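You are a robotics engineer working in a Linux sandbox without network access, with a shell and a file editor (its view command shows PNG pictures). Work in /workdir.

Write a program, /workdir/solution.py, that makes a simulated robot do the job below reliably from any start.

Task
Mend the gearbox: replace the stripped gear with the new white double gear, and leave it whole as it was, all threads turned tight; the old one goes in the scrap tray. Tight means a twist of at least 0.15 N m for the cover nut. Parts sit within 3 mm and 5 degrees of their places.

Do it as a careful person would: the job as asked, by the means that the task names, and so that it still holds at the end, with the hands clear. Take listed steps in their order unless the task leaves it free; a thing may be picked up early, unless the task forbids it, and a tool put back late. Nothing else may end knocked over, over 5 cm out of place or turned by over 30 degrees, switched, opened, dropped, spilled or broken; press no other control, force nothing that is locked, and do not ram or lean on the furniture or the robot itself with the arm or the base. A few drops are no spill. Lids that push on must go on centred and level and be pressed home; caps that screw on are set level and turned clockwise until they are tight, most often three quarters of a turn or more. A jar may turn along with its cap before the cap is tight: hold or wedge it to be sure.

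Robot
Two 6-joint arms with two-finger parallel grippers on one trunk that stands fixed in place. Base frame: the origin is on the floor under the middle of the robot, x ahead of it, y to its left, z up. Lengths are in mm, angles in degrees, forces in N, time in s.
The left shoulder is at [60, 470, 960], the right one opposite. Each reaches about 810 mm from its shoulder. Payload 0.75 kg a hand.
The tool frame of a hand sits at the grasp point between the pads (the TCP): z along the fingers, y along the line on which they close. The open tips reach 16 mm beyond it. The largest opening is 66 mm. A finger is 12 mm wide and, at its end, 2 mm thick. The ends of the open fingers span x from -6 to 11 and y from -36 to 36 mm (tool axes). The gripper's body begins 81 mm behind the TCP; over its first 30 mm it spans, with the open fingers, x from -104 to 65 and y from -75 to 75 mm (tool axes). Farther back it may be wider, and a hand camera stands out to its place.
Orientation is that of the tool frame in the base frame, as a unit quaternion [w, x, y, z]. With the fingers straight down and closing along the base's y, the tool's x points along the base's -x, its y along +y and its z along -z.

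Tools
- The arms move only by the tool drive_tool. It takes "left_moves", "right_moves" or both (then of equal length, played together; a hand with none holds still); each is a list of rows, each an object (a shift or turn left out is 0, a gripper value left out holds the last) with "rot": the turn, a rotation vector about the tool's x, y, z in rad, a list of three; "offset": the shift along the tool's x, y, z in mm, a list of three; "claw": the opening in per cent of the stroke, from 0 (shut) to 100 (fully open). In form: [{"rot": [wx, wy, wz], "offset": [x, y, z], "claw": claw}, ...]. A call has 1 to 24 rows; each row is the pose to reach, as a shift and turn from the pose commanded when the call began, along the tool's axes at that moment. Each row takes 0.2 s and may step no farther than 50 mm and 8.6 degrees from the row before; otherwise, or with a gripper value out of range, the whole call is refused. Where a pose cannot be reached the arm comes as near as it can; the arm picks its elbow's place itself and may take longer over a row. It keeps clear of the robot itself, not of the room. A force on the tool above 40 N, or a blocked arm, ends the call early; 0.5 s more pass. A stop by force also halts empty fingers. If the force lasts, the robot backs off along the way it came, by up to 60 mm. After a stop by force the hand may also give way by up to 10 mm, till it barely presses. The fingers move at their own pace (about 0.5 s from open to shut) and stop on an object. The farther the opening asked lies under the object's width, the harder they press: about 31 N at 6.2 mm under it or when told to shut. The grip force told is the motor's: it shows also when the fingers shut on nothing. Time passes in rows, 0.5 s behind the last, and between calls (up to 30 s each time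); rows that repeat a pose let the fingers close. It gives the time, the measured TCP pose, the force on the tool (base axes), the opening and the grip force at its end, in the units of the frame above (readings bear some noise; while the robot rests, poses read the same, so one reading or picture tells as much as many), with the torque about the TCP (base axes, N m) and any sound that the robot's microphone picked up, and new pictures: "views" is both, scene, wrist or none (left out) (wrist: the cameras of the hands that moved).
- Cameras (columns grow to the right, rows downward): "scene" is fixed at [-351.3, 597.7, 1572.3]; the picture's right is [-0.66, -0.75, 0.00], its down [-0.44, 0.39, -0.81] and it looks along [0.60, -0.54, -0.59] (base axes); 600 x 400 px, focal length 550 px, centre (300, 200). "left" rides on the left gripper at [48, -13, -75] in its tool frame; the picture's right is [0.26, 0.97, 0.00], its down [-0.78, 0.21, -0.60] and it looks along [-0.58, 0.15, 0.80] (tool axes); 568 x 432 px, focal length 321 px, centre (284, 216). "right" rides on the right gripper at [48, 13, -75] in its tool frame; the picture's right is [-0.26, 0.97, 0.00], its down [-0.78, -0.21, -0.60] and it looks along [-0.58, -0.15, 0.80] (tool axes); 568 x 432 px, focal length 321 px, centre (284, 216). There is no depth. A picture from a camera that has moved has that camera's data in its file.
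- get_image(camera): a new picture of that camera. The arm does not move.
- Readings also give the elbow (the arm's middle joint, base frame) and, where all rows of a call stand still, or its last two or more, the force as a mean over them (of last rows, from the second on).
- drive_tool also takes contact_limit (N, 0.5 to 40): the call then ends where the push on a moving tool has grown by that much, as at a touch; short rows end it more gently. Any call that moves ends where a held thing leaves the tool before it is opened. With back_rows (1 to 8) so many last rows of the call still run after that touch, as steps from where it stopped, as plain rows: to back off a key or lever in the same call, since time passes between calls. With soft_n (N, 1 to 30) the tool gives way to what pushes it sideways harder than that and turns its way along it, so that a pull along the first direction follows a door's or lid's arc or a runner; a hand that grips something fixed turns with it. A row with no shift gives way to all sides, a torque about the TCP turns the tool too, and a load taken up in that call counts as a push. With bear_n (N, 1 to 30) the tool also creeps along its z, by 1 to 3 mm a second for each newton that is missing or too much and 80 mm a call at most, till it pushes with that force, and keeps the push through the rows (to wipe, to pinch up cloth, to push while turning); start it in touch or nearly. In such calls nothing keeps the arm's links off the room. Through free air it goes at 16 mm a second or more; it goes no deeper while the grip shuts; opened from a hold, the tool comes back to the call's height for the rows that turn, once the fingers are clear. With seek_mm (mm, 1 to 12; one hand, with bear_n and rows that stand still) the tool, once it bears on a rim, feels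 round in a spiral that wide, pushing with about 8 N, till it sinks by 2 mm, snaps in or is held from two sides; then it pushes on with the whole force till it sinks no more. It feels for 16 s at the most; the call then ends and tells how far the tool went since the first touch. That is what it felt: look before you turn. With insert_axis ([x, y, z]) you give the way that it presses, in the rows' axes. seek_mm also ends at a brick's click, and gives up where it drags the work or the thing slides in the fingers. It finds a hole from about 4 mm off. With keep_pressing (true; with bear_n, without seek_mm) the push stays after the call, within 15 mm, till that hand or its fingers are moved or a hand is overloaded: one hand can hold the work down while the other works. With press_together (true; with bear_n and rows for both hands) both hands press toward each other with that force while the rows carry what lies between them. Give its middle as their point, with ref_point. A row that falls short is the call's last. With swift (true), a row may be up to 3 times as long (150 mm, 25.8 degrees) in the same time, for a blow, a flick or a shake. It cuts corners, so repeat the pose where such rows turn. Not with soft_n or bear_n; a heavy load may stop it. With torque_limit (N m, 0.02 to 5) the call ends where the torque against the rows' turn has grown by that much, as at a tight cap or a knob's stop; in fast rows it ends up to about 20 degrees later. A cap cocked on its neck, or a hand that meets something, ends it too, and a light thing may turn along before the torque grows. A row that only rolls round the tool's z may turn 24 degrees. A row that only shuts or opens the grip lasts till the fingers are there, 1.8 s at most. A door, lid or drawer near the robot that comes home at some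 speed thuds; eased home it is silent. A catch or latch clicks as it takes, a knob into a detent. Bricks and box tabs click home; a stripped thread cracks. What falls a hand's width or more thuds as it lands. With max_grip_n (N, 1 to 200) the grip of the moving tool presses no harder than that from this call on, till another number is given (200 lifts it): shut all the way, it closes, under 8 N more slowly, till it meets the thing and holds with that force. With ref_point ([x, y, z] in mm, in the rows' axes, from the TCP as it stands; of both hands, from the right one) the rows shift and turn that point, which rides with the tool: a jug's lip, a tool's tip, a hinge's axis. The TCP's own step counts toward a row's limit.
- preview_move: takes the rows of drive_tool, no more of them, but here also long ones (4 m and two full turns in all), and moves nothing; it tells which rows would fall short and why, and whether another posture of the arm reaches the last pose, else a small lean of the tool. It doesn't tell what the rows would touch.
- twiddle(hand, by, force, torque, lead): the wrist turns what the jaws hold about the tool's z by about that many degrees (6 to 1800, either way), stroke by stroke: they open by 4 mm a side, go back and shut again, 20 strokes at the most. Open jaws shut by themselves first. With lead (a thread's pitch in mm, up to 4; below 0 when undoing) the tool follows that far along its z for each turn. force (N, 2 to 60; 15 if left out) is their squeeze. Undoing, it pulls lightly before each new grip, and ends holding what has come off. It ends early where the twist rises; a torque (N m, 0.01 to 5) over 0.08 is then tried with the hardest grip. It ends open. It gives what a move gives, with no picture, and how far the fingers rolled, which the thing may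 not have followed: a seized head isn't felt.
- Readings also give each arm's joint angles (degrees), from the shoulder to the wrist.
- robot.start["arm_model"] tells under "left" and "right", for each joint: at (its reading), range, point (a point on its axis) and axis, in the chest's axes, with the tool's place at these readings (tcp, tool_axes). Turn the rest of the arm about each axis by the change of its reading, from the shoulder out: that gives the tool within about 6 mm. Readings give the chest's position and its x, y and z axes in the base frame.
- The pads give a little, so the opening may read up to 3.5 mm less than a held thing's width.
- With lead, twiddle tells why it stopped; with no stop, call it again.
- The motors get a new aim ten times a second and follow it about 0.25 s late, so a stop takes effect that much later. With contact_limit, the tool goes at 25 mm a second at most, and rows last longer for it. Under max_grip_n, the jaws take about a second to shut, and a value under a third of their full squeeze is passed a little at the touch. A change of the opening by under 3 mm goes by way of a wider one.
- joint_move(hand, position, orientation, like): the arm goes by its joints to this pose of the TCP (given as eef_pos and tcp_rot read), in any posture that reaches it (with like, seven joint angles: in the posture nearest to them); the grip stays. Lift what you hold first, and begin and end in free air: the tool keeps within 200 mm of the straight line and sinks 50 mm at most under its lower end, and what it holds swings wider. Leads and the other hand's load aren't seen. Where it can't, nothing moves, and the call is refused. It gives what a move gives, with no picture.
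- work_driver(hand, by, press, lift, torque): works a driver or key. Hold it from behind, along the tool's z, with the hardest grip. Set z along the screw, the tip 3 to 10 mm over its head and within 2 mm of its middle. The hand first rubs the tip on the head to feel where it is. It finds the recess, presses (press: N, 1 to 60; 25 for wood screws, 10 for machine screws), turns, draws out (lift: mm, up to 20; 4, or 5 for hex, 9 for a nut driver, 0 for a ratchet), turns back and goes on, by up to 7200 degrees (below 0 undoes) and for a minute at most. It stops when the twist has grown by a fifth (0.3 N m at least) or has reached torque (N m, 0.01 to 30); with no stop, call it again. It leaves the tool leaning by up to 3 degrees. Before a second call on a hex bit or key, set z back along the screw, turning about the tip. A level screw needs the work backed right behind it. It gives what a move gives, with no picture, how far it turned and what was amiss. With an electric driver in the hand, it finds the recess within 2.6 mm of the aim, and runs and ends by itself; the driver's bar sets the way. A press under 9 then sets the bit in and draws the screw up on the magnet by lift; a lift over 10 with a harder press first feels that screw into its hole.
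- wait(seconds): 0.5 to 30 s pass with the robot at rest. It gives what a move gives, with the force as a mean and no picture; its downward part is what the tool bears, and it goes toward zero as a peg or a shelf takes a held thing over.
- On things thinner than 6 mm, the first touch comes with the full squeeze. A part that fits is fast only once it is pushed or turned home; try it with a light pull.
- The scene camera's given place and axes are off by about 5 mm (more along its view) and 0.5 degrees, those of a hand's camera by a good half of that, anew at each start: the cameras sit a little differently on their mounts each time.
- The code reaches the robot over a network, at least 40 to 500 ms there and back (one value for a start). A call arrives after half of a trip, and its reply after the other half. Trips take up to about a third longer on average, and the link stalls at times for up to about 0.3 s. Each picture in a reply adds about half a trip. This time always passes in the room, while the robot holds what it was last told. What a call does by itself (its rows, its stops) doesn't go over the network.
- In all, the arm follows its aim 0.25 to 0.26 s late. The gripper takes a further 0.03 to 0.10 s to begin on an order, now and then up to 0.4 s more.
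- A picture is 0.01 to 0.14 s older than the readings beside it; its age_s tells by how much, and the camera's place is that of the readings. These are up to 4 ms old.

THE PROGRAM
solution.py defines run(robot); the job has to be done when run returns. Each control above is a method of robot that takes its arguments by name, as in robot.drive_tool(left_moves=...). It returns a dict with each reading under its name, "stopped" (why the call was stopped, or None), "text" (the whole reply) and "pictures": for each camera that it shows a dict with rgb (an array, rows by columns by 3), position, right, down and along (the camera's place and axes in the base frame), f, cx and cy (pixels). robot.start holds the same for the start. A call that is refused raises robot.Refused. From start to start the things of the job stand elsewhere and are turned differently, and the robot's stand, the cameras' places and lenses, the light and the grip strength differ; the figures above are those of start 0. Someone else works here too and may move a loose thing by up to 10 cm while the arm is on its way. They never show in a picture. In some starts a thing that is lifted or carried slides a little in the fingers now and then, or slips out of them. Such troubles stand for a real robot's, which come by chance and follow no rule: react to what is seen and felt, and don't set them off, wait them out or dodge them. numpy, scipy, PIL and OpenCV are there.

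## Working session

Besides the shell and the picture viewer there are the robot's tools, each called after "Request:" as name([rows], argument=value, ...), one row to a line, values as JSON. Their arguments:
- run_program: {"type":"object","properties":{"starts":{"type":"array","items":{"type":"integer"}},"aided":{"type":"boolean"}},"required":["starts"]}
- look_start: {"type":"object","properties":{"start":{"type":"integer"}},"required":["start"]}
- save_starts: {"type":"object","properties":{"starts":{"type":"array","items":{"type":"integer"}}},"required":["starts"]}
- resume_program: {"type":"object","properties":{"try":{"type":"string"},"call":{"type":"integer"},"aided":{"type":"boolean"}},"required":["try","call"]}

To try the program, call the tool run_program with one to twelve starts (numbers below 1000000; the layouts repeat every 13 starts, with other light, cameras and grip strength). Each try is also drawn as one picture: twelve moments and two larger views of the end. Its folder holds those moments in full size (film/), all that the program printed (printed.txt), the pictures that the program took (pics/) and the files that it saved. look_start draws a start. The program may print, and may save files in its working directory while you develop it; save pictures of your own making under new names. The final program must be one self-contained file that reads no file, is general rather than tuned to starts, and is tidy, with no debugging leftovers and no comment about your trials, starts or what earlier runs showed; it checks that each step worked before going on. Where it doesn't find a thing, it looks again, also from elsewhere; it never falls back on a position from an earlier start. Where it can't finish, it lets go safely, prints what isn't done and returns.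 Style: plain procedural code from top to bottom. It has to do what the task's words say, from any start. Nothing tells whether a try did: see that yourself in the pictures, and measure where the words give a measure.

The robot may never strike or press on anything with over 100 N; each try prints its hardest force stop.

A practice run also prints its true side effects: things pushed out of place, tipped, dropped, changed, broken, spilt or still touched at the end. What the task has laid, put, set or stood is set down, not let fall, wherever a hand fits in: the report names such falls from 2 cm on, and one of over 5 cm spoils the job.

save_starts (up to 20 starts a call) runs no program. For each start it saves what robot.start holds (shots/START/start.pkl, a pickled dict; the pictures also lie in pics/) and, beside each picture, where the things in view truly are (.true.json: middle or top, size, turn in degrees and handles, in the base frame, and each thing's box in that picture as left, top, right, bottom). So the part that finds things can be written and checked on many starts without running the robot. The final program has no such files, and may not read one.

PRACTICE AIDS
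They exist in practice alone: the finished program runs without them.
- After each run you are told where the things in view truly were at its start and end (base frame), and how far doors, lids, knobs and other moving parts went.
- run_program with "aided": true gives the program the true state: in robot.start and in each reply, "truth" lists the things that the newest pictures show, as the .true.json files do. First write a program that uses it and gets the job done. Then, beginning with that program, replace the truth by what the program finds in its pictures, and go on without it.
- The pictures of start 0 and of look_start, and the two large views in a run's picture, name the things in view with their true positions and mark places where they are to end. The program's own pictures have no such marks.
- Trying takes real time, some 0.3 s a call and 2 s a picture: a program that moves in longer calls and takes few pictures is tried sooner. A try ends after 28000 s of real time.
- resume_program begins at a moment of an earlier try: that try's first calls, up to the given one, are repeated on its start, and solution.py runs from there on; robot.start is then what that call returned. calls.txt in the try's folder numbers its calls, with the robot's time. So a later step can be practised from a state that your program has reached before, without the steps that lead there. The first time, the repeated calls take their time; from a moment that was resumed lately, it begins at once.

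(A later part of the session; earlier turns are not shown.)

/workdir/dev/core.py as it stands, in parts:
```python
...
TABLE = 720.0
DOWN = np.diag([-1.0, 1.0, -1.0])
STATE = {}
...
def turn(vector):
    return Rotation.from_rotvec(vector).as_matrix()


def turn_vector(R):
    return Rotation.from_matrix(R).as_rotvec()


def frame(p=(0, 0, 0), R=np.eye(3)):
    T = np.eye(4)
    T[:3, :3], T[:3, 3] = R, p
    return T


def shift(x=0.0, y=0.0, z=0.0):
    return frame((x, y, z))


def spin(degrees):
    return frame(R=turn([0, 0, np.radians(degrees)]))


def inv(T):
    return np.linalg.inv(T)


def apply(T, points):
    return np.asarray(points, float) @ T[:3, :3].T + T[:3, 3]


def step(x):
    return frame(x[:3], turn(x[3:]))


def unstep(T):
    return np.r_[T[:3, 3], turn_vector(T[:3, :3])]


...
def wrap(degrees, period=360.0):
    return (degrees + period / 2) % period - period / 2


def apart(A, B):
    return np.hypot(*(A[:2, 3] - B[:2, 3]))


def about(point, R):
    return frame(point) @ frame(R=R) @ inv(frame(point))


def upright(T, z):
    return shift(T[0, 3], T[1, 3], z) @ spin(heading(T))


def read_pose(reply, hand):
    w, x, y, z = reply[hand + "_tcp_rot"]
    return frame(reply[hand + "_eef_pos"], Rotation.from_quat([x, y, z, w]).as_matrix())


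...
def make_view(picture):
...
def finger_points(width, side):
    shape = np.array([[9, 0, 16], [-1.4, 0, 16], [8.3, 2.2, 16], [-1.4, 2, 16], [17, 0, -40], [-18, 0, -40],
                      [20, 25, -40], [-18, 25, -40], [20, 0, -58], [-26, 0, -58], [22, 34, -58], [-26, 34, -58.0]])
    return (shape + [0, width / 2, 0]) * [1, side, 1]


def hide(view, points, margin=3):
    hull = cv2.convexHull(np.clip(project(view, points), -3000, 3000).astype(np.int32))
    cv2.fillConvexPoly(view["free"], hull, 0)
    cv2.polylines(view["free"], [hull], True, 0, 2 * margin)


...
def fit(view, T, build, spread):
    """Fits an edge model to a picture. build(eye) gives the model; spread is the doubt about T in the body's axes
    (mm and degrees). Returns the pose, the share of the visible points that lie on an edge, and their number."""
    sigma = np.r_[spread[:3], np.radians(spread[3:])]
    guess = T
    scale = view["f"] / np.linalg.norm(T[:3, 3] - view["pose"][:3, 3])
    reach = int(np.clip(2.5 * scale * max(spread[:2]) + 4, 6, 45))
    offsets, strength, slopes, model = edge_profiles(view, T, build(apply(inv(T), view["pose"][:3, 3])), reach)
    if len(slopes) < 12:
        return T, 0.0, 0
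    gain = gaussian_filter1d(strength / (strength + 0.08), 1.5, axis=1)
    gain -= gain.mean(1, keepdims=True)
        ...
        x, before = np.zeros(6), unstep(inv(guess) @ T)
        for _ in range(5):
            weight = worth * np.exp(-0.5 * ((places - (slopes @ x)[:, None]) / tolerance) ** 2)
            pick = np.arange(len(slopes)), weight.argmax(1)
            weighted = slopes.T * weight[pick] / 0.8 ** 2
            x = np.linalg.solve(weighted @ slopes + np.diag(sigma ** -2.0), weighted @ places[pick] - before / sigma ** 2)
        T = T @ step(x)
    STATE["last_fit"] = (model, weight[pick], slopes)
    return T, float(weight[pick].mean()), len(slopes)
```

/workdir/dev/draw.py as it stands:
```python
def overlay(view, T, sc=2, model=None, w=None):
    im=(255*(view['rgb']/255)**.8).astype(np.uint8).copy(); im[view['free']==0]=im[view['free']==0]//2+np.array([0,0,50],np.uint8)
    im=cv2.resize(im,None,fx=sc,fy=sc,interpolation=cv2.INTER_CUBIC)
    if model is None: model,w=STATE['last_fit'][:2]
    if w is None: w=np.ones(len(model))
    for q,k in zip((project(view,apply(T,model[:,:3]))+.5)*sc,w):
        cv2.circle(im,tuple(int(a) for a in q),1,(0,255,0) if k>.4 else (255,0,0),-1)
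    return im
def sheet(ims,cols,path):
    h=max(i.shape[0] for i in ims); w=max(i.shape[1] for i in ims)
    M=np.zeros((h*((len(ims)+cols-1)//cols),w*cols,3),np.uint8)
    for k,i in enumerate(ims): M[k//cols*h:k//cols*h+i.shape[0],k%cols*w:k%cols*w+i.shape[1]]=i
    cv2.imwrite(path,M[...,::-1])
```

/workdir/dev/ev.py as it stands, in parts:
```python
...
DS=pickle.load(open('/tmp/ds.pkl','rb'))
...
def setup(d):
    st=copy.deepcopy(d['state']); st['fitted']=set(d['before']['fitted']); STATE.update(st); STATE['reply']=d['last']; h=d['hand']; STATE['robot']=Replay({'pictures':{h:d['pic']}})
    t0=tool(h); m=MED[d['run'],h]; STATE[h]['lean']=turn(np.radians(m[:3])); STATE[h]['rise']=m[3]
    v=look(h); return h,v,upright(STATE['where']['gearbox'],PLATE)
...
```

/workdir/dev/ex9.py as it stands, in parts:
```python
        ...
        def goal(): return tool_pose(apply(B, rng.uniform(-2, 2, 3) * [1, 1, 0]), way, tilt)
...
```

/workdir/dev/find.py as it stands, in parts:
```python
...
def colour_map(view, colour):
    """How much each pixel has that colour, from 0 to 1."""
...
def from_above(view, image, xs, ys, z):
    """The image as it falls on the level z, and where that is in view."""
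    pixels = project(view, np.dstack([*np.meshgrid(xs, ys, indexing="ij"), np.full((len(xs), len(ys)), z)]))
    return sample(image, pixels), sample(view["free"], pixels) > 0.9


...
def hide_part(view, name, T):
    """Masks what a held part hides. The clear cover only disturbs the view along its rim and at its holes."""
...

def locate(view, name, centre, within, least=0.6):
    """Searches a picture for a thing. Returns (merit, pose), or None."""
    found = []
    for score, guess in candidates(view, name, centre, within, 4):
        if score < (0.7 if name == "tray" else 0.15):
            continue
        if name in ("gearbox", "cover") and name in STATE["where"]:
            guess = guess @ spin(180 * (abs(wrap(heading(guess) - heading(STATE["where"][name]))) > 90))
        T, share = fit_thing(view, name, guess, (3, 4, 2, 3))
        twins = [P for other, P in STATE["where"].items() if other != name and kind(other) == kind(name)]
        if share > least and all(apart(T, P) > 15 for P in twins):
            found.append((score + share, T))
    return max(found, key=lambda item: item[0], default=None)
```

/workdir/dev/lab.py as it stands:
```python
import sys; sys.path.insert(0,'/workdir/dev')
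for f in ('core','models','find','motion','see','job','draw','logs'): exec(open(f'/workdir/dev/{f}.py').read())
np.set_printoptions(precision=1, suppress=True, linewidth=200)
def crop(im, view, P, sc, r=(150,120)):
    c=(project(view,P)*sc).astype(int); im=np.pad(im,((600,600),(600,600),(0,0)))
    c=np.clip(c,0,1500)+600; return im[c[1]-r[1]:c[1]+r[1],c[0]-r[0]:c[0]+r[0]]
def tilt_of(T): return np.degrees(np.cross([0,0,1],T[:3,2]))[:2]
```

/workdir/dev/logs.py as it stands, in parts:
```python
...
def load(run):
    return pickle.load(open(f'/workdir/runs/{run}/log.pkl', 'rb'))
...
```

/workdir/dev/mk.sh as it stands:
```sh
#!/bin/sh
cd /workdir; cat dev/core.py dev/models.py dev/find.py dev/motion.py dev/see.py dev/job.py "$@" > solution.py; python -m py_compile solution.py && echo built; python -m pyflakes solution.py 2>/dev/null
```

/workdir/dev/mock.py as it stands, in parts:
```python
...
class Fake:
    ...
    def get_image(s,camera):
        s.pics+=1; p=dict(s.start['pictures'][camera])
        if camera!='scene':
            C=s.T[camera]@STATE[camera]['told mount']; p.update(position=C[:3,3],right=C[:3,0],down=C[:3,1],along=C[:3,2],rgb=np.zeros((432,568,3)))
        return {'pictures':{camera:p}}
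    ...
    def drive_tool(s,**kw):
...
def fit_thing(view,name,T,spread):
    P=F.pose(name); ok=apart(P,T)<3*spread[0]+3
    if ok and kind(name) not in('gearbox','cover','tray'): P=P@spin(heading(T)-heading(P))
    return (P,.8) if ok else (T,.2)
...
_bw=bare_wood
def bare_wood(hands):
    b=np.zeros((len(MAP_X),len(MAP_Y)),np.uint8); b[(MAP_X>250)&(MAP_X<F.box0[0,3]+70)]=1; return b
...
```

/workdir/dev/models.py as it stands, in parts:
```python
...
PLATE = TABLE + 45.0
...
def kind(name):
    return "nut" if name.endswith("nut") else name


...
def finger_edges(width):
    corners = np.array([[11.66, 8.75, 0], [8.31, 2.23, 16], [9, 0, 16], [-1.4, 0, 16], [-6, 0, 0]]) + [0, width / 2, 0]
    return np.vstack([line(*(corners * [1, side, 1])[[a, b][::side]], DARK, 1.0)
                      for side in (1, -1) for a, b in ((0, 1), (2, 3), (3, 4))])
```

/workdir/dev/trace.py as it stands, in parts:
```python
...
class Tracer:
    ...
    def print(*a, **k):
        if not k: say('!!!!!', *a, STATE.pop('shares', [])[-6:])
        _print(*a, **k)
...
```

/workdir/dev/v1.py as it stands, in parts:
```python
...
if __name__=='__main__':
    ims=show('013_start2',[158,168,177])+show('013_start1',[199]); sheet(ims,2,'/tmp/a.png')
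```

```bash
cd /workdir; python - <<'E'
import pickle,numpy as np
np.set_printoptions(precision=2,suppress=True)
for r in pickle.load(open('/tmp/rows.pkl','rb')):
    if (r[6]>5 and r[5][:3].min()>.42) or r[4][:3].min()<.5: print(*r[:6],'%.0f'%r[6])
E
```

```text
1 222 blue gear False [ 0.9   0.84  0.92 76.  ] [ 0.79  0.54  0.76 46.  ] 48
1 226 blue gear False [ 0.83  0.77  0.81 66.  ] [ 0.9   0.89  0.87 37.  ] 38
1 234 blue gear False [ 0.82  0.71  0.8  73.  ] [ 0.68  0.61  0.69 49.  ] 38
1 263 none False [  0.57   0.48   0.58 183.  ] [  0.34   0.13   0.43 222.  ] 39
1 283 nut True [  0.67   0.49   0.76 203.  ] [  0.36   0.13   0.48 311.  ] 45
1 287 none True [  0.58   0.39   0.72 222.  ] [  0.37   0.17   0.49 301.  ] 48
2 91 none True [  0.7    0.48   0.74 357.  ] [  0.57   0.13   0.67 308.  ] 25
2 95 none True [  0.67   0.47   0.7  351.  ] [  0.5    0.12   0.62 213.  ] 57
2 158 white gear False [ 0.6   0.21  0.74 50.  ] [ 0.63  0.71  0.71 61.  ] 28
2 166 white gear False [ 0.62  0.3   0.67 70.  ] [ 0.81  0.46  0.9  28.  ] 50
2 183 none False [  0.73   0.8    0.77 135.  ] [  0.73   0.8    0.77 135.  ] 81
2 281 cover False [  0.51   0.51   0.45 125.  ] [  0.16   0.17   0.17 192.  ] 47
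2 285 cover False [  0.58   0.49   0.56 161.  ] [  0.34   0.12   0.4  196.  ] 32
4 53 none True [  0.71   0.73   0.71 172.  ] [  0.71   0.73   0.71 172.  ] 84
5 99 none True [  0.58   0.5    0.6  346.  ] [  0.49   0.23   0.64 120.  ] 85
5 104 cover False [  0.55   0.48   0.56 182.  ] [  0.31   0.12   0.35 128.  ] 51
5 205 blue gear False [ 0.94  0.92  0.92 70.  ] [ 0.97  0.95  0.97 18.  ] 90
5 213 blue gear False [ 0.92  0.9   0.85 83.  ] [ 0.74  0.6   0.74 58.  ] 49
7 15 none True [  0.67   0.49   0.63 374.  ] [  0.45   0.1    0.52 250.  ] 44
7 27 none True [  0.76   0.82   0.72 161.  ] [  0.76   0.82   0.72 161.  ] 86
7 54 nut True [  0.63   0.81   0.68 114.  ] [  0.63   0.81   0.68 114.  ] 82
7 107 none True [  0.68   0.49   0.66 345.  ] [  0.54   0.14   0.63 273.  ] 26
7 112 cover False [  0.57   0.49   0.54 181.  ] [  0.3    0.14   0.37 198.  ] 49
7 130 blue gear False [ 0.93  0.91  0.91 60.  ] [ 0.96  0.97  0.97 22.  ] 69
```

```bash
cd /workdir; cat > /tmp/v2.py <<'E'
exec(open('/tmp/ev.py').read())
ims=[]
for a in sys.argv[1:]:
    r,n=map(int,a.split(':')); d=[d for d in DS if d['run']==r and d['n']==n][0]
    h,v,T0=setup(d); T,s=fit_thing(v,'gearbox',T0,(2.5,1.5,.15,1.5)); im=overlay(v,T,1); cv2.putText(im,'%s %.2f'%(a,s),(5,15),0,.5,(255,255,0)); ims.append(im)
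sheet(ims,2,'/tmp/a.png')
E
python - <<'E'
exec(open('/tmp/ev.py').read())
for r in (1,2,4): print(r,[(d['n'],d['state'][d['hand']]['holds'][:1]) for d in DS if d['run']==r and 'gear' in str(d['state'][d['hand']]['holds'])])
E
python /tmp/v2.py 1:222 1:226 2:158 2:166
```

```text
1 [(130, 'b'), (148, 's'), (175, 'w'), (177, 'w'), (179, 'w'), (181, 'w'), (199, 'b'), (222, 'b'), (224, 'b'), (226, 'b'), (228, 'b'), (230, 'b'), (232, 'b'), (234, 'b')]
2 [(117, 'b'), (135, 's'), (158, 'w'), (160, 'w'), (162, 'w'), (164, 'w'), (166, 'w'), (168, 'w'), (170, 'w'), (173, 'w'), (175, 'w'), (177, 'w'), (179, 'w'), (181, 'w'), (203, 'b'), (205, 'b'), (207, 'b'), (209, 'b')]
4 [(117, 'b'), (135, 's'), (155, 'w'), (157, 'w'), (159, 'w'), (161, 'w'), (163, 'w'), (180, 'b'), (182, 'b'), (184, 'b'), (186, 'b')]
```

View /tmp/a.png

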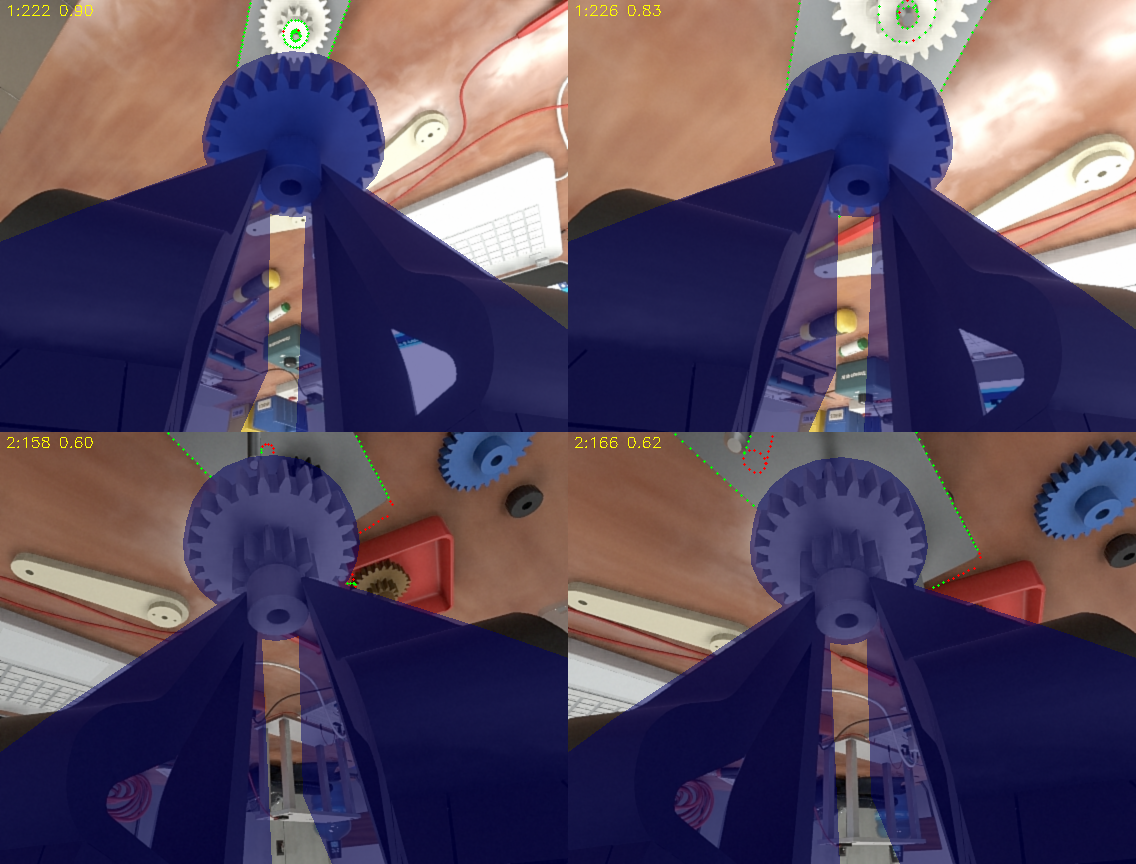

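```bash
cd /workdir; python dev/mock.py 0 0 13 2>&1 | cut -c1-200
```

```text
0 OK t=522 calls=244 pics=97 box moved 0 0 blue :l4 white:r22 [] ['Once more: the right nut lies out of reach']
1 OK t=501 calls=222 pics=85 box moved 0 0  [] []
2 OK t=492 calls=220 pics=85 box moved 0 0 blue :l6 white:r18 [] []
3 OK t=483 calls=218 pics=85 box moved 0 0 strip:l16 [] []
4 BAD t=181 calls=71 pics=21 box moved 0 0  [] ['Once more: there is no room on the table for the cover', 'Once more: there is no room on the table for the cover', 'Once more: there is no room on the 
5 OK t=501 calls=222 pics=85 box moved 0 0 white:r8 [] []
6 OK t=500 calls=222 pics=85 box moved 0 0 white:r6 [] []
7 OK t=486 calls=224 pics=89 box moved 35 -0 strip:l40 [] []
8 OK t=490 calls=220 pics=85 box moved 0 0 strip:l12 [] []
9 OK t=477 calls=216 pics=85 box moved 0 0 white:r22 [] []
10 OK t=501 calls=222 pics=85 box moved 0 0 cover:l8 blue :r2 strip:l6 white:r6 [] []
11 OK t=499 calls=227 pics=89 box moved 28 -18 strip:l24 white:r12 [] []
12 OK t=524 calls=244 pics=97 box moved 0 0 white:r14 [] ['Once more: the right nut lies out of reach']
```

```bash
cd /workdir; mkdir -p dev/old013; cp dev/{core,models,find,motion,see,job,trace}.py dev/old013/; python - <<'E'
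s=open('dev/core.py').read()
s=s.replace("""    return T, float(weight[pick].mean()), len(slopes)
""","""    telling = slopes[:, :2] ** 2
    return T, min(weight[pick].mean(), *(1.4 * weight[pick] @ telling / telling.sum(0))), len(slopes)
""")
s=s.replace("""    (mm and degrees). Returns the pose, the share of the visible points that lie on an edge, and their number.\"\"\"""",
"""    (mm and degrees). Returns the pose, the share of the visible points that lie on an edge, and their number.
    The share is marked down unless the edges hold the body both lengthwise and crosswise.\"\"\"""")
open('dev/core.py','w').write(s)
s=open('dev/find.py').read()
s=s.replace("def locate(view, name, centre, within, least=0.6):","def locate(view, name, centre, within, least=0.58, tilt=0.5):")
s=s.replace("fit_thing(view, name, guess, (3, 4, 2, 3))","fit_thing(view, name, guess, (3, 4, tilt, 3))")
open('dev/find.py','w').write(s)
E
cat > dev/motion.py <<'E'


# ---------------------------------------------------------------- moving the arms
# Poses are given in a level world frame. Each arm keeps how its true pose differs from the one it reads (offset,
# lean), the pose it was last told in its own terms (aim), and how far that lies from it on the way down (lag).

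HANDS = ("left", "right")
REACH = 586.0
HIGH = 915.0
WRIST = (0.0, 0.0, -200.0)
STILL = np.zeros(6)


class Failed(Exception):
    pass


def set_up_arms(start):
    chest = frame(start["chest position"], np.array(start["chest axes"]).T)
    for hand in HANDS:
        read = read_pose(start, hand)
        view = make_view(start["pictures"][hand])
        fingers = fit(view, read, lambda eye: finger_edges(start[hand + "_width"]), (3, 3, 3, 0.1, 0.1, 0.1))[0]
        STATE[hand] = {"aim": read, "lag": STILL, "offset": np.zeros(3), "lean": np.zeros(3), "holds": None,
                       "told mount": inv(read) @ view["pose"], "mount": inv(fingers) @ view["pose"],
                       "shoulder": apply(chest, start["arm_model"][hand]["point"][1])}


def side(hand):
    return 1 if hand == "left" else -1


def bearing(hand, P):
    out = P[:2, 3] - STATE[hand]["shoulder"][:2]
    return np.degrees(np.arctan2(out[1], out[0]))


def distance(hand, P):
    return apart(P, frame(STATE[hand]["shoulder"]))


def corrected(hand, T, way=1):
    """Takes a pose from the arm's own terms into the world's, or with way = -1 back."""
    lean = apply(spin(bearing(hand, T)), STATE[hand]["lean"])
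    return frame(T[:3, 3] + way * STATE[hand]["offset"], turn(way * lean) @ T[:3, :3])


def tool(hand):
    return corrected(hand, read_pose(STATE["reply"], hand))


def held_pose(hand):
    return tool(hand) @ STATE[hand]["grip"]


def width(hand):
    return STATE["reply"][hand + "_width"]


def roll(hand):
    return -side(hand) * STATE["reply"][hand + "_joint angles"][6]


def facing(T):
    """The direction in which a hand's camera looks, seen from above."""
    return np.degrees(np.arctan2(-T[0, 1], T[1, 1]))


def slant(T):
    return np.degrees(np.arccos(min(1.0, abs(T[2, 2]))))


def tool_pose(point, yaw, tilt=0.0, pad=(0, 0, 0)):
    """The pose that has the tool's point pad at the point, facing yaw, with the fingers leaning that way by tilt."""
    return frame(point) @ spin(yaw) @ frame(R=turn([0, -np.radians(tilt), 0]) @ DOWN) @ inv(frame(pad))


def stretch(hand, T):
    return np.linalg.norm(apply(corrected(hand, T, -1), WRIST) - STATE[hand]["shoulder"])


def raised(hand, T, z):
    """The pose at that height, drawn toward the shoulder as far as the arm's length demands."""
    T = shift(z=z - T[2, 3]) @ T
    back = frame(apply(spin(bearing(hand, T)), [-2, 0, 0]))
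    while stretch(hand, T) > REACH + 8:
        T = back @ T
    return T


def send(hand, rows, **options):
    """Plays rows of (step, claw) and tells why they ended early, if they did."""
    arm = STATE[hand]
    moves = [{"offset": x[:3].tolist(), "rot": x[3:].tolist(), **({} if claw is None else {"claw": claw})}
             for x, claw in rows]
    reply = STATE["reply"] = STATE["robot"].drive_tool(**{hand + "_moves": moves}, **options)
    why = reply["stopped"] or ("out of reach" if "out of reach" in reply["text"] else None)
    read = read_pose(reply, hand)
    if why or "now the measured one" in reply["text"]:
        arm["aim"] = read
    else:
        arm["aim"] = arm["aim"] @ step(rows[-1][0])
        if "bear_n" in options:
            arm["aim"][2, 3] = read[2, 3] + arm["lag"][2] - options["bear_n"] / stiffness(hand)
    name = arm["holds"]
    if name and width(hand) < 12:
        STATE["where"][name], arm["holds"] = upright(held_pose(hand), TABLE), None
        raise Failed(f"the {name} slipped out of the hand")
    return why


def follow(hand, aims, claw=None, pace=35.0, turn_pace=8.0, rest=0, **options):
    path, a = [], STATE[hand]["aim"]
    for b in aims:
        x = unstep(inv(a) @ b)
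        count = int(np.ceil(max(1, np.linalg.norm(x[:3]) / pace, np.degrees(np.linalg.norm(x[3:])) / turn_pace)))
        path += [a @ step(x * (k + 1) / count) for k in range(count)]
        a = b
    path += [a] * rest
    for k in range(0, len(path), 24):
        why = send(hand, [(unstep(inv(STATE[hand]["aim"]) @ T), claw) for T in path[k:k + 24]], **options)
        if why:
            return why
    return None


def aim_for(hand, goal):
    T, lag = corrected(hand, goal, -1), STATE[hand]["lag"]
    return frame(T[:3, 3] + lag[:3], turn(lag[3:]) @ T[:3, :3])


def descend(hand, *goals, **options):
    """Goes through the goals, the last leg leading down, and notes by how much the arm trails."""
    why = follow(hand, [aim_for(hand, goal) for goal in goals], **options)
    if why:
        raise Failed(f"the {hand} arm could not go on: {why}")
    aim, read = STATE[hand]["aim"], read_pose(STATE["reply"], hand)
    if STATE["reply"][hand + "_wrist_force"][2] < 6:
        STATE[hand]["lag"] = np.r_[aim[:3, 3] - read[:3, 3], turn_vector(aim[:3, :3] @ read[:3, :3].T)]


def play(hand):
    """How far the aim must rise, after a way down, before the shoulder's friction lets the hand follow."""
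    return 0.05 * distance(hand, tool(hand))


def stiffness(hand):
    return 1.3 * (560 / distance(hand, tool(hand))) ** 2


def eased(hand, above):
    """The aim, turned about the shoulder till it is that far above where the hand would begin to sink.
    The shoulder is the softest joint, so this changes the hand's push and leaves the other joints as they are."""
    arm = STATE[hand]
    depth = arm["aim"][2, 3] - read_pose(STATE["reply"], hand)[2, 3] - arm["lag"][2] - above
    axis = apply(spin(bearing(hand, arm["aim"])), [0, 1, 0])
    return about(arm["shoulder"], turn(axis * depth / distance(hand, arm["aim"]))) @ arm["aim"]


def relax(hand):
    follow(hand, [eased(hand, 0.45 * play(hand))])


def press(hand, force):
    follow(hand, [eased(hand, -force / stiffness(hand))], pace=8)


def lift(hand, height):
    here, taut = tool(hand), eased(hand, play(hand))
    follow(hand, [taut, frame(raised(hand, here, here[2, 3] + height)[:3, 3] - here[:3, 3]) @ taut], pace=10)


def nudge(hand, miss):
    """Shifts the fingertips a little by the wrist, which follows small commands far better than the arm does."""
    aim = STATE[hand]["aim"]
    follow(hand, [about(apply(aim, WRIST), turn(np.cross(aim[:3, 2], [miss[0], miss[1], 0]) / -WRIST[2])) @ aim])


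def lower(hand, goal):
    """Comes down to a goal nearby, from farther up if need be, so that the joints' friction acts the same way."""
    room = tool(hand)[2, 3] - goal[2, 3]
    if room < 10:
        lift(hand, 22 - room)
    descend(hand, goal, pace=15)


def settle(hand, goal, across, up):
    """Brings the hand to rest within so many millimetres of the goal, and tells whether that worked."""
    for leeway in (1, 1, 1, 1, 1.3, 1.3, 1.6, 1.6, 2, 2):
        here = tool(hand)
        miss = goal[:3, 3] - here[:3, 3]
        askew = np.degrees(np.linalg.norm(np.cross(goal[:3, 2], here[:3, 2])))
        if not -9 < miss[2] < up * leeway or np.hypot(*miss[:2]) > 6 * leeway or askew > 2 * leeway:
            lower(hand, goal)
            relax(hand)
        elif miss[2] < -up * leeway:
            follow(hand, [eased(hand, 0.7 * miss[2])], pace=8)
            relax(hand)
        elif np.hypot(*miss[:2]) > across * leeway:
            nudge(hand, miss)
        else:
            return True
    return False


def travel(hand, goal, claw=None):
    """Goes up, across and down to a goal in free air."""
    here = tool(hand)
    swing = wrap(facing(goal) - bearing(hand, goal)) + roll(hand) + bearing(hand, goal) - bearing(hand, here)
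    z = max(goal[2, 3] + 45, HIGH * (apart(here, goal) > 15 or abs(swing) > 140))
    way = [raised(hand, here, max(z, here[2, 3])), raised(hand, goal, z)]
    if abs(swing) > 140:
        middle = frame((way[0][:3, 3] + way[1][:3, 3]) / 2, (spin(swing / 2) @ way[0])[:3, :3])
        way.insert(1, raised(hand, middle, z))
    descend(hand, *way, raised(hand, goal, goal[2, 3]), claw=claw)


def set_claw(hand, claw):
    return send(hand, [(STILL, claw)])


def rolling(angle, claw=None, pace=23.9):
    count = max(1, int(np.ceil(abs(angle) / pace)))
    return [(np.r_[0, 0, 0, 0, 0, np.radians(angle) * (k + 1) / count], claw) for k in range(count)]


def retire(hand):
    rest = tool_pose(STATE[hand]["shoulder"] * [1, 0.85, 1] + [210, 0, 40], 0)
    if np.linalg.norm(tool(hand)[:3, 3] - rest[:3, 3]) > 50:
        travel(hand, rest)


def make_room_for(hand):
    retire("left" if hand == "right" else "right")
E
cat > dev/see.py <<'E'


# ---------------------------------------------------------------- keeping track of things
# A spread is the doubt about a pose: sideways and in height (mm), in tilt and in turn (degrees).

NEAR, FAR, LOOSE = (2.0, 1.2, 0.15, 1.2), (5, 2.5, 0.15, 3), (3, 5, 2.5, 2)


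def place_view(hand, view):
    if hand:
        view["tool"] = corrected(hand, view["read"])
        view["pose"] = view["tool"] @ STATE[hand]["mount"]
    return view


def look(hand):
    """A picture from a hand with the fingers and what they hold masked. It also shows how that sits in the hand."""
    arm = STATE[hand]
    view = make_view(STATE["robot"].get_image(camera=hand)["pictures"][hand])
    view["read"] = view["pose"] @ inv(arm["told mount"])
    place_view(hand, view)
    for finger in (1, -1):
        hide(view, apply(view["tool"], finger_points(width(hand), finger)))
    name = arm["holds"]
    if name:
        for spread in ((1.5, 0.7, 0.4 if kind(name) == "nut" else 1.0, 0.7), (3, 3, 4, 2)):
            T, share = fit_thing(view, name, view["tool"] @ arm["grip"], spread)
            if share > 0.6:
                arm["grip"] = inv(view["tool"]) @ T
                break
        hide_part(view, name, view["tool"] @ arm["grip"])
    return view


def look_at_scene():
    return make_view(STATE["robot"].get_image(camera="scene")["pictures"]["scene"])


def record(name, T, view):
    """Notes where a thing stands. As its height is known, a gross error in depth is taken out along the view."""
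    level = PLATE if name == "gearbox" else TABLE
    z = np.clip(T[2, 3], level - 4, level + 4)
    ray = T[:3, 3] - view["pose"][:3, 3]
    STATE["where"][name] = upright(frame(ray * (z - T[2, 3]) / ray[2]) @ T, z)


def sight(hand, name, spread=NEAR, view=None):
    """Looks at a thing that should be in view and tells whether it was."""
    view, known = view or look(hand), STATE["where"][name]
    least = 0.42 if STATE[hand]["holds"] == "cover" else 0.52
    T, share = fit_thing(view, name, known, spread)
    if share < least + 0.1 and spread == NEAR:
        T, share = max((T, share), fit_thing(view, name, known, FAR), key=lambda item: item[1])
    if share < 0.65 and name != "gearbox":
        found = locate(view, name, known[:3, 3], 120, 0.65)
        T, share = (found[1], 1.0) if found else (T, share)
    if share > least:
        record(name, T, view)
    return share > least


def viewpoint(hand, P, far):
    """A pose that has the place in view from that far, to one side of whatever the hand holds."""
    pad = (48 - 0.25 * far, -0.42 * far * side(hand) * bool(STATE[hand]["holds"]), 0.97 * far - 75)
    for tilt in range(0, 41, 5):
        T = tool_pose(np.maximum(P[:3, 3], [270, -999, 0]), bearing(hand, P), tilt, pad)
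        if stretch(hand, T) < REACH - 10:
            break
    return T


def search(hand, name):
    """Looks for a thing that is not where it was, from above that place and from around it."""
    last = STATE["where"][name]
    for x, y in ((0, 0), (-70, 0), (90, 0), (0, 140), (0, -140)):
        travel(hand, viewpoint(hand, shift(x, y) @ last, 300), None if STATE[hand]["holds"] else 100)
        for view in (lambda: look(hand), look_at_scene)[:1 if kind(name) == "nut" else 2]:
            view = view()
            found = locate(view, name, last[:3, 3], 190)
            if found:
                return record(name, found[1], view)
    raise Failed(f"the {name} is nowhere to be seen")


def expect(hand, name, spread=NEAR):
    """Like sight, but a thing that has gone elsewhere is searched for and the step has to begin anew."""
    known = STATE["where"][name]
    if not sight(hand, name, spread):
        lift(hand, 30)
        search(hand, name)
        raise Failed(f"the {name} was not where it had been")
    if apart(known, STATE["where"][name]) > (45 if spread == FAR else 8):
        raise Failed(f"the {name} has moved")


def calibrate(hand):
    """The gearbox stands level at a known height, so close views of it tell how the arm's readings are off."""
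    arm = STATE[hand]
    make_room_for(hand)
    for count, far in enumerate((200, 165, 190, 230, 175)):
        box = STATE["where"]["gearbox"]
        (lower if count == 1 else travel)(hand, raised(hand, *lookout(hand, box, far)))
        view = look(hand)
        found = locate(view, "gearbox", box[:3, 3], 120, tilt=2.5)
        if not found:
            search(hand, "gearbox")
            continue
        T = fit_thing(view, "gearbox", found[1], LOOSE)[0]
        lean = np.cross(T[:3, 2], [0, 0, 1])
        agreed = count and np.degrees(np.linalg.norm(lean)) < 0.8
        arm["lean"] = arm["lean"] + apply(spin(-bearing(hand, view["tool"])), lean) * (0.5 if agreed else 1)
        T = about(view["tool"][:3, 3], turn(lean)) @ T
        gap = np.r_[box[:2, 3], PLATE] - T[:3, 3]
        arm["offset"] = arm["offset"] + gap * ([1, 1, 1] if not count and apart(box, T) < 25 else [0, 0, 1])
        record("gearbox", frame(gap * (not count and apart(box, T) < 25)) @ T, view)
        if agreed:
            return
    raise Failed(f"the {hand} hand's pictures of the gearbox do not agree")


def lookout(hand, box, far):
    T = viewpoint(hand, shift(z=35) @ box, far)
    return T, T[2, 3]


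def find_on_table(name, tilt=0.5):
    """Searches the survey's pictures. The scene camera's place for a thing sets the frame for the arms."""
    found = [(locate(place_view(hand, view), name, (450, 0), 420, tilt=tilt if hand else 0.5), hand, view)
             for hand, view in STATE["views"]]
    found = sorted(((*item, hand, view) for item, hand, view in found if item), key=lambda item: -item[0])
    for _, T, _, view in sorted(found, key=lambda item: name == "gearbox" and item[2] is not None):
        if apart(T, found[0][1]) < 60:
            record(name, T, view)
            return True
    return False


def survey():
    """Finds the gearbox, the new gear and the tray, and keeps the pictures as a map of the table."""
    for x, y in ((280, 200), (380, 120), (300, 330)):
        for hand in sorted(HANDS, key=lambda h: tool(h)[1, 3] * side(h)):
            for tilt in (20, 0):
                follow(hand, [aim_for(hand, tool_pose([x, side(hand) * y, 1040], 0, tilt))], claw=100)
                STATE["views"].append((hand, look(hand)))
            retire(hand)
        STATE["views"].append((None, look_at_scene()))
        if "gearbox" not in STATE["where"]:
            if not find_on_table("gearbox", 2.0):
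                continue
            for hand in HANDS[::-1]:
                calibrate(hand)
        if all([name in STATE["where"] or find_on_table(name) for name in ("white gear", "tray")]):
            return
        for hand in HANDS:
            retire(hand)
    raise Failed("could not find the gearbox, the white gear and the tray")
E
python - <<'E'
s=open('/workdir/dev/old013/see.py').read()
room=s[s.index("\n\n# ---------------------------------------------------------------- room on the table"):]
room=room.replace("""def bare_wood(hands):""","def bare_wood():").replace("""        if hand is None or hand in hands:
            view = place_view(hand, view) if hand else view
            wood, seen = from_above(view, colour_map(view, "wood"), MAP_X, MAP_Y, TABLE)
            bare |= cv2.erode(((wood > 0.4) & seen).astype(np.uint8), np.ones((3, 3), np.uint8))
""","""        wood, seen = from_above(place_view(hand, view), colour_map(view, "wood"), MAP_X, MAP_Y, TABLE)
        bare |= cv2.erode(((wood > 0.4) & seen).astype(np.uint8), np.ones((3, 3), np.uint8))
""")
open('/workdir/dev/see.py','a').write(room)
E
tail -45 dev/see.py | head -20
```

```text
            for hand in HANDS[::-1]:
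                calibrate(hand)
        if all([name in STATE["where"] or find_on_table(name) for name in ("white gear", "tray")]):
            return
        for hand in HANDS:
            retire(hand)
    raise Failed("could not find the gearbox, the white gear and the tray")


# ---------------------------------------------------------------- room on the table

MAP_X, MAP_Y, CELL = np.arange(120.0, 700, 4), np.arange(-640.0, 640, 4), 4.0


def footprint(name):
    half = {"gearbox": (88, 36), "tray": (50, 60), "cover": (88, 22)}.get(name)
    if half:
        return grid(np.linspace(-half[0], half[0], 9), np.linspace(-half[1], half[1], 3))
    return ring(0, 11 if kind(name) == "nut" else 28, 12)
```

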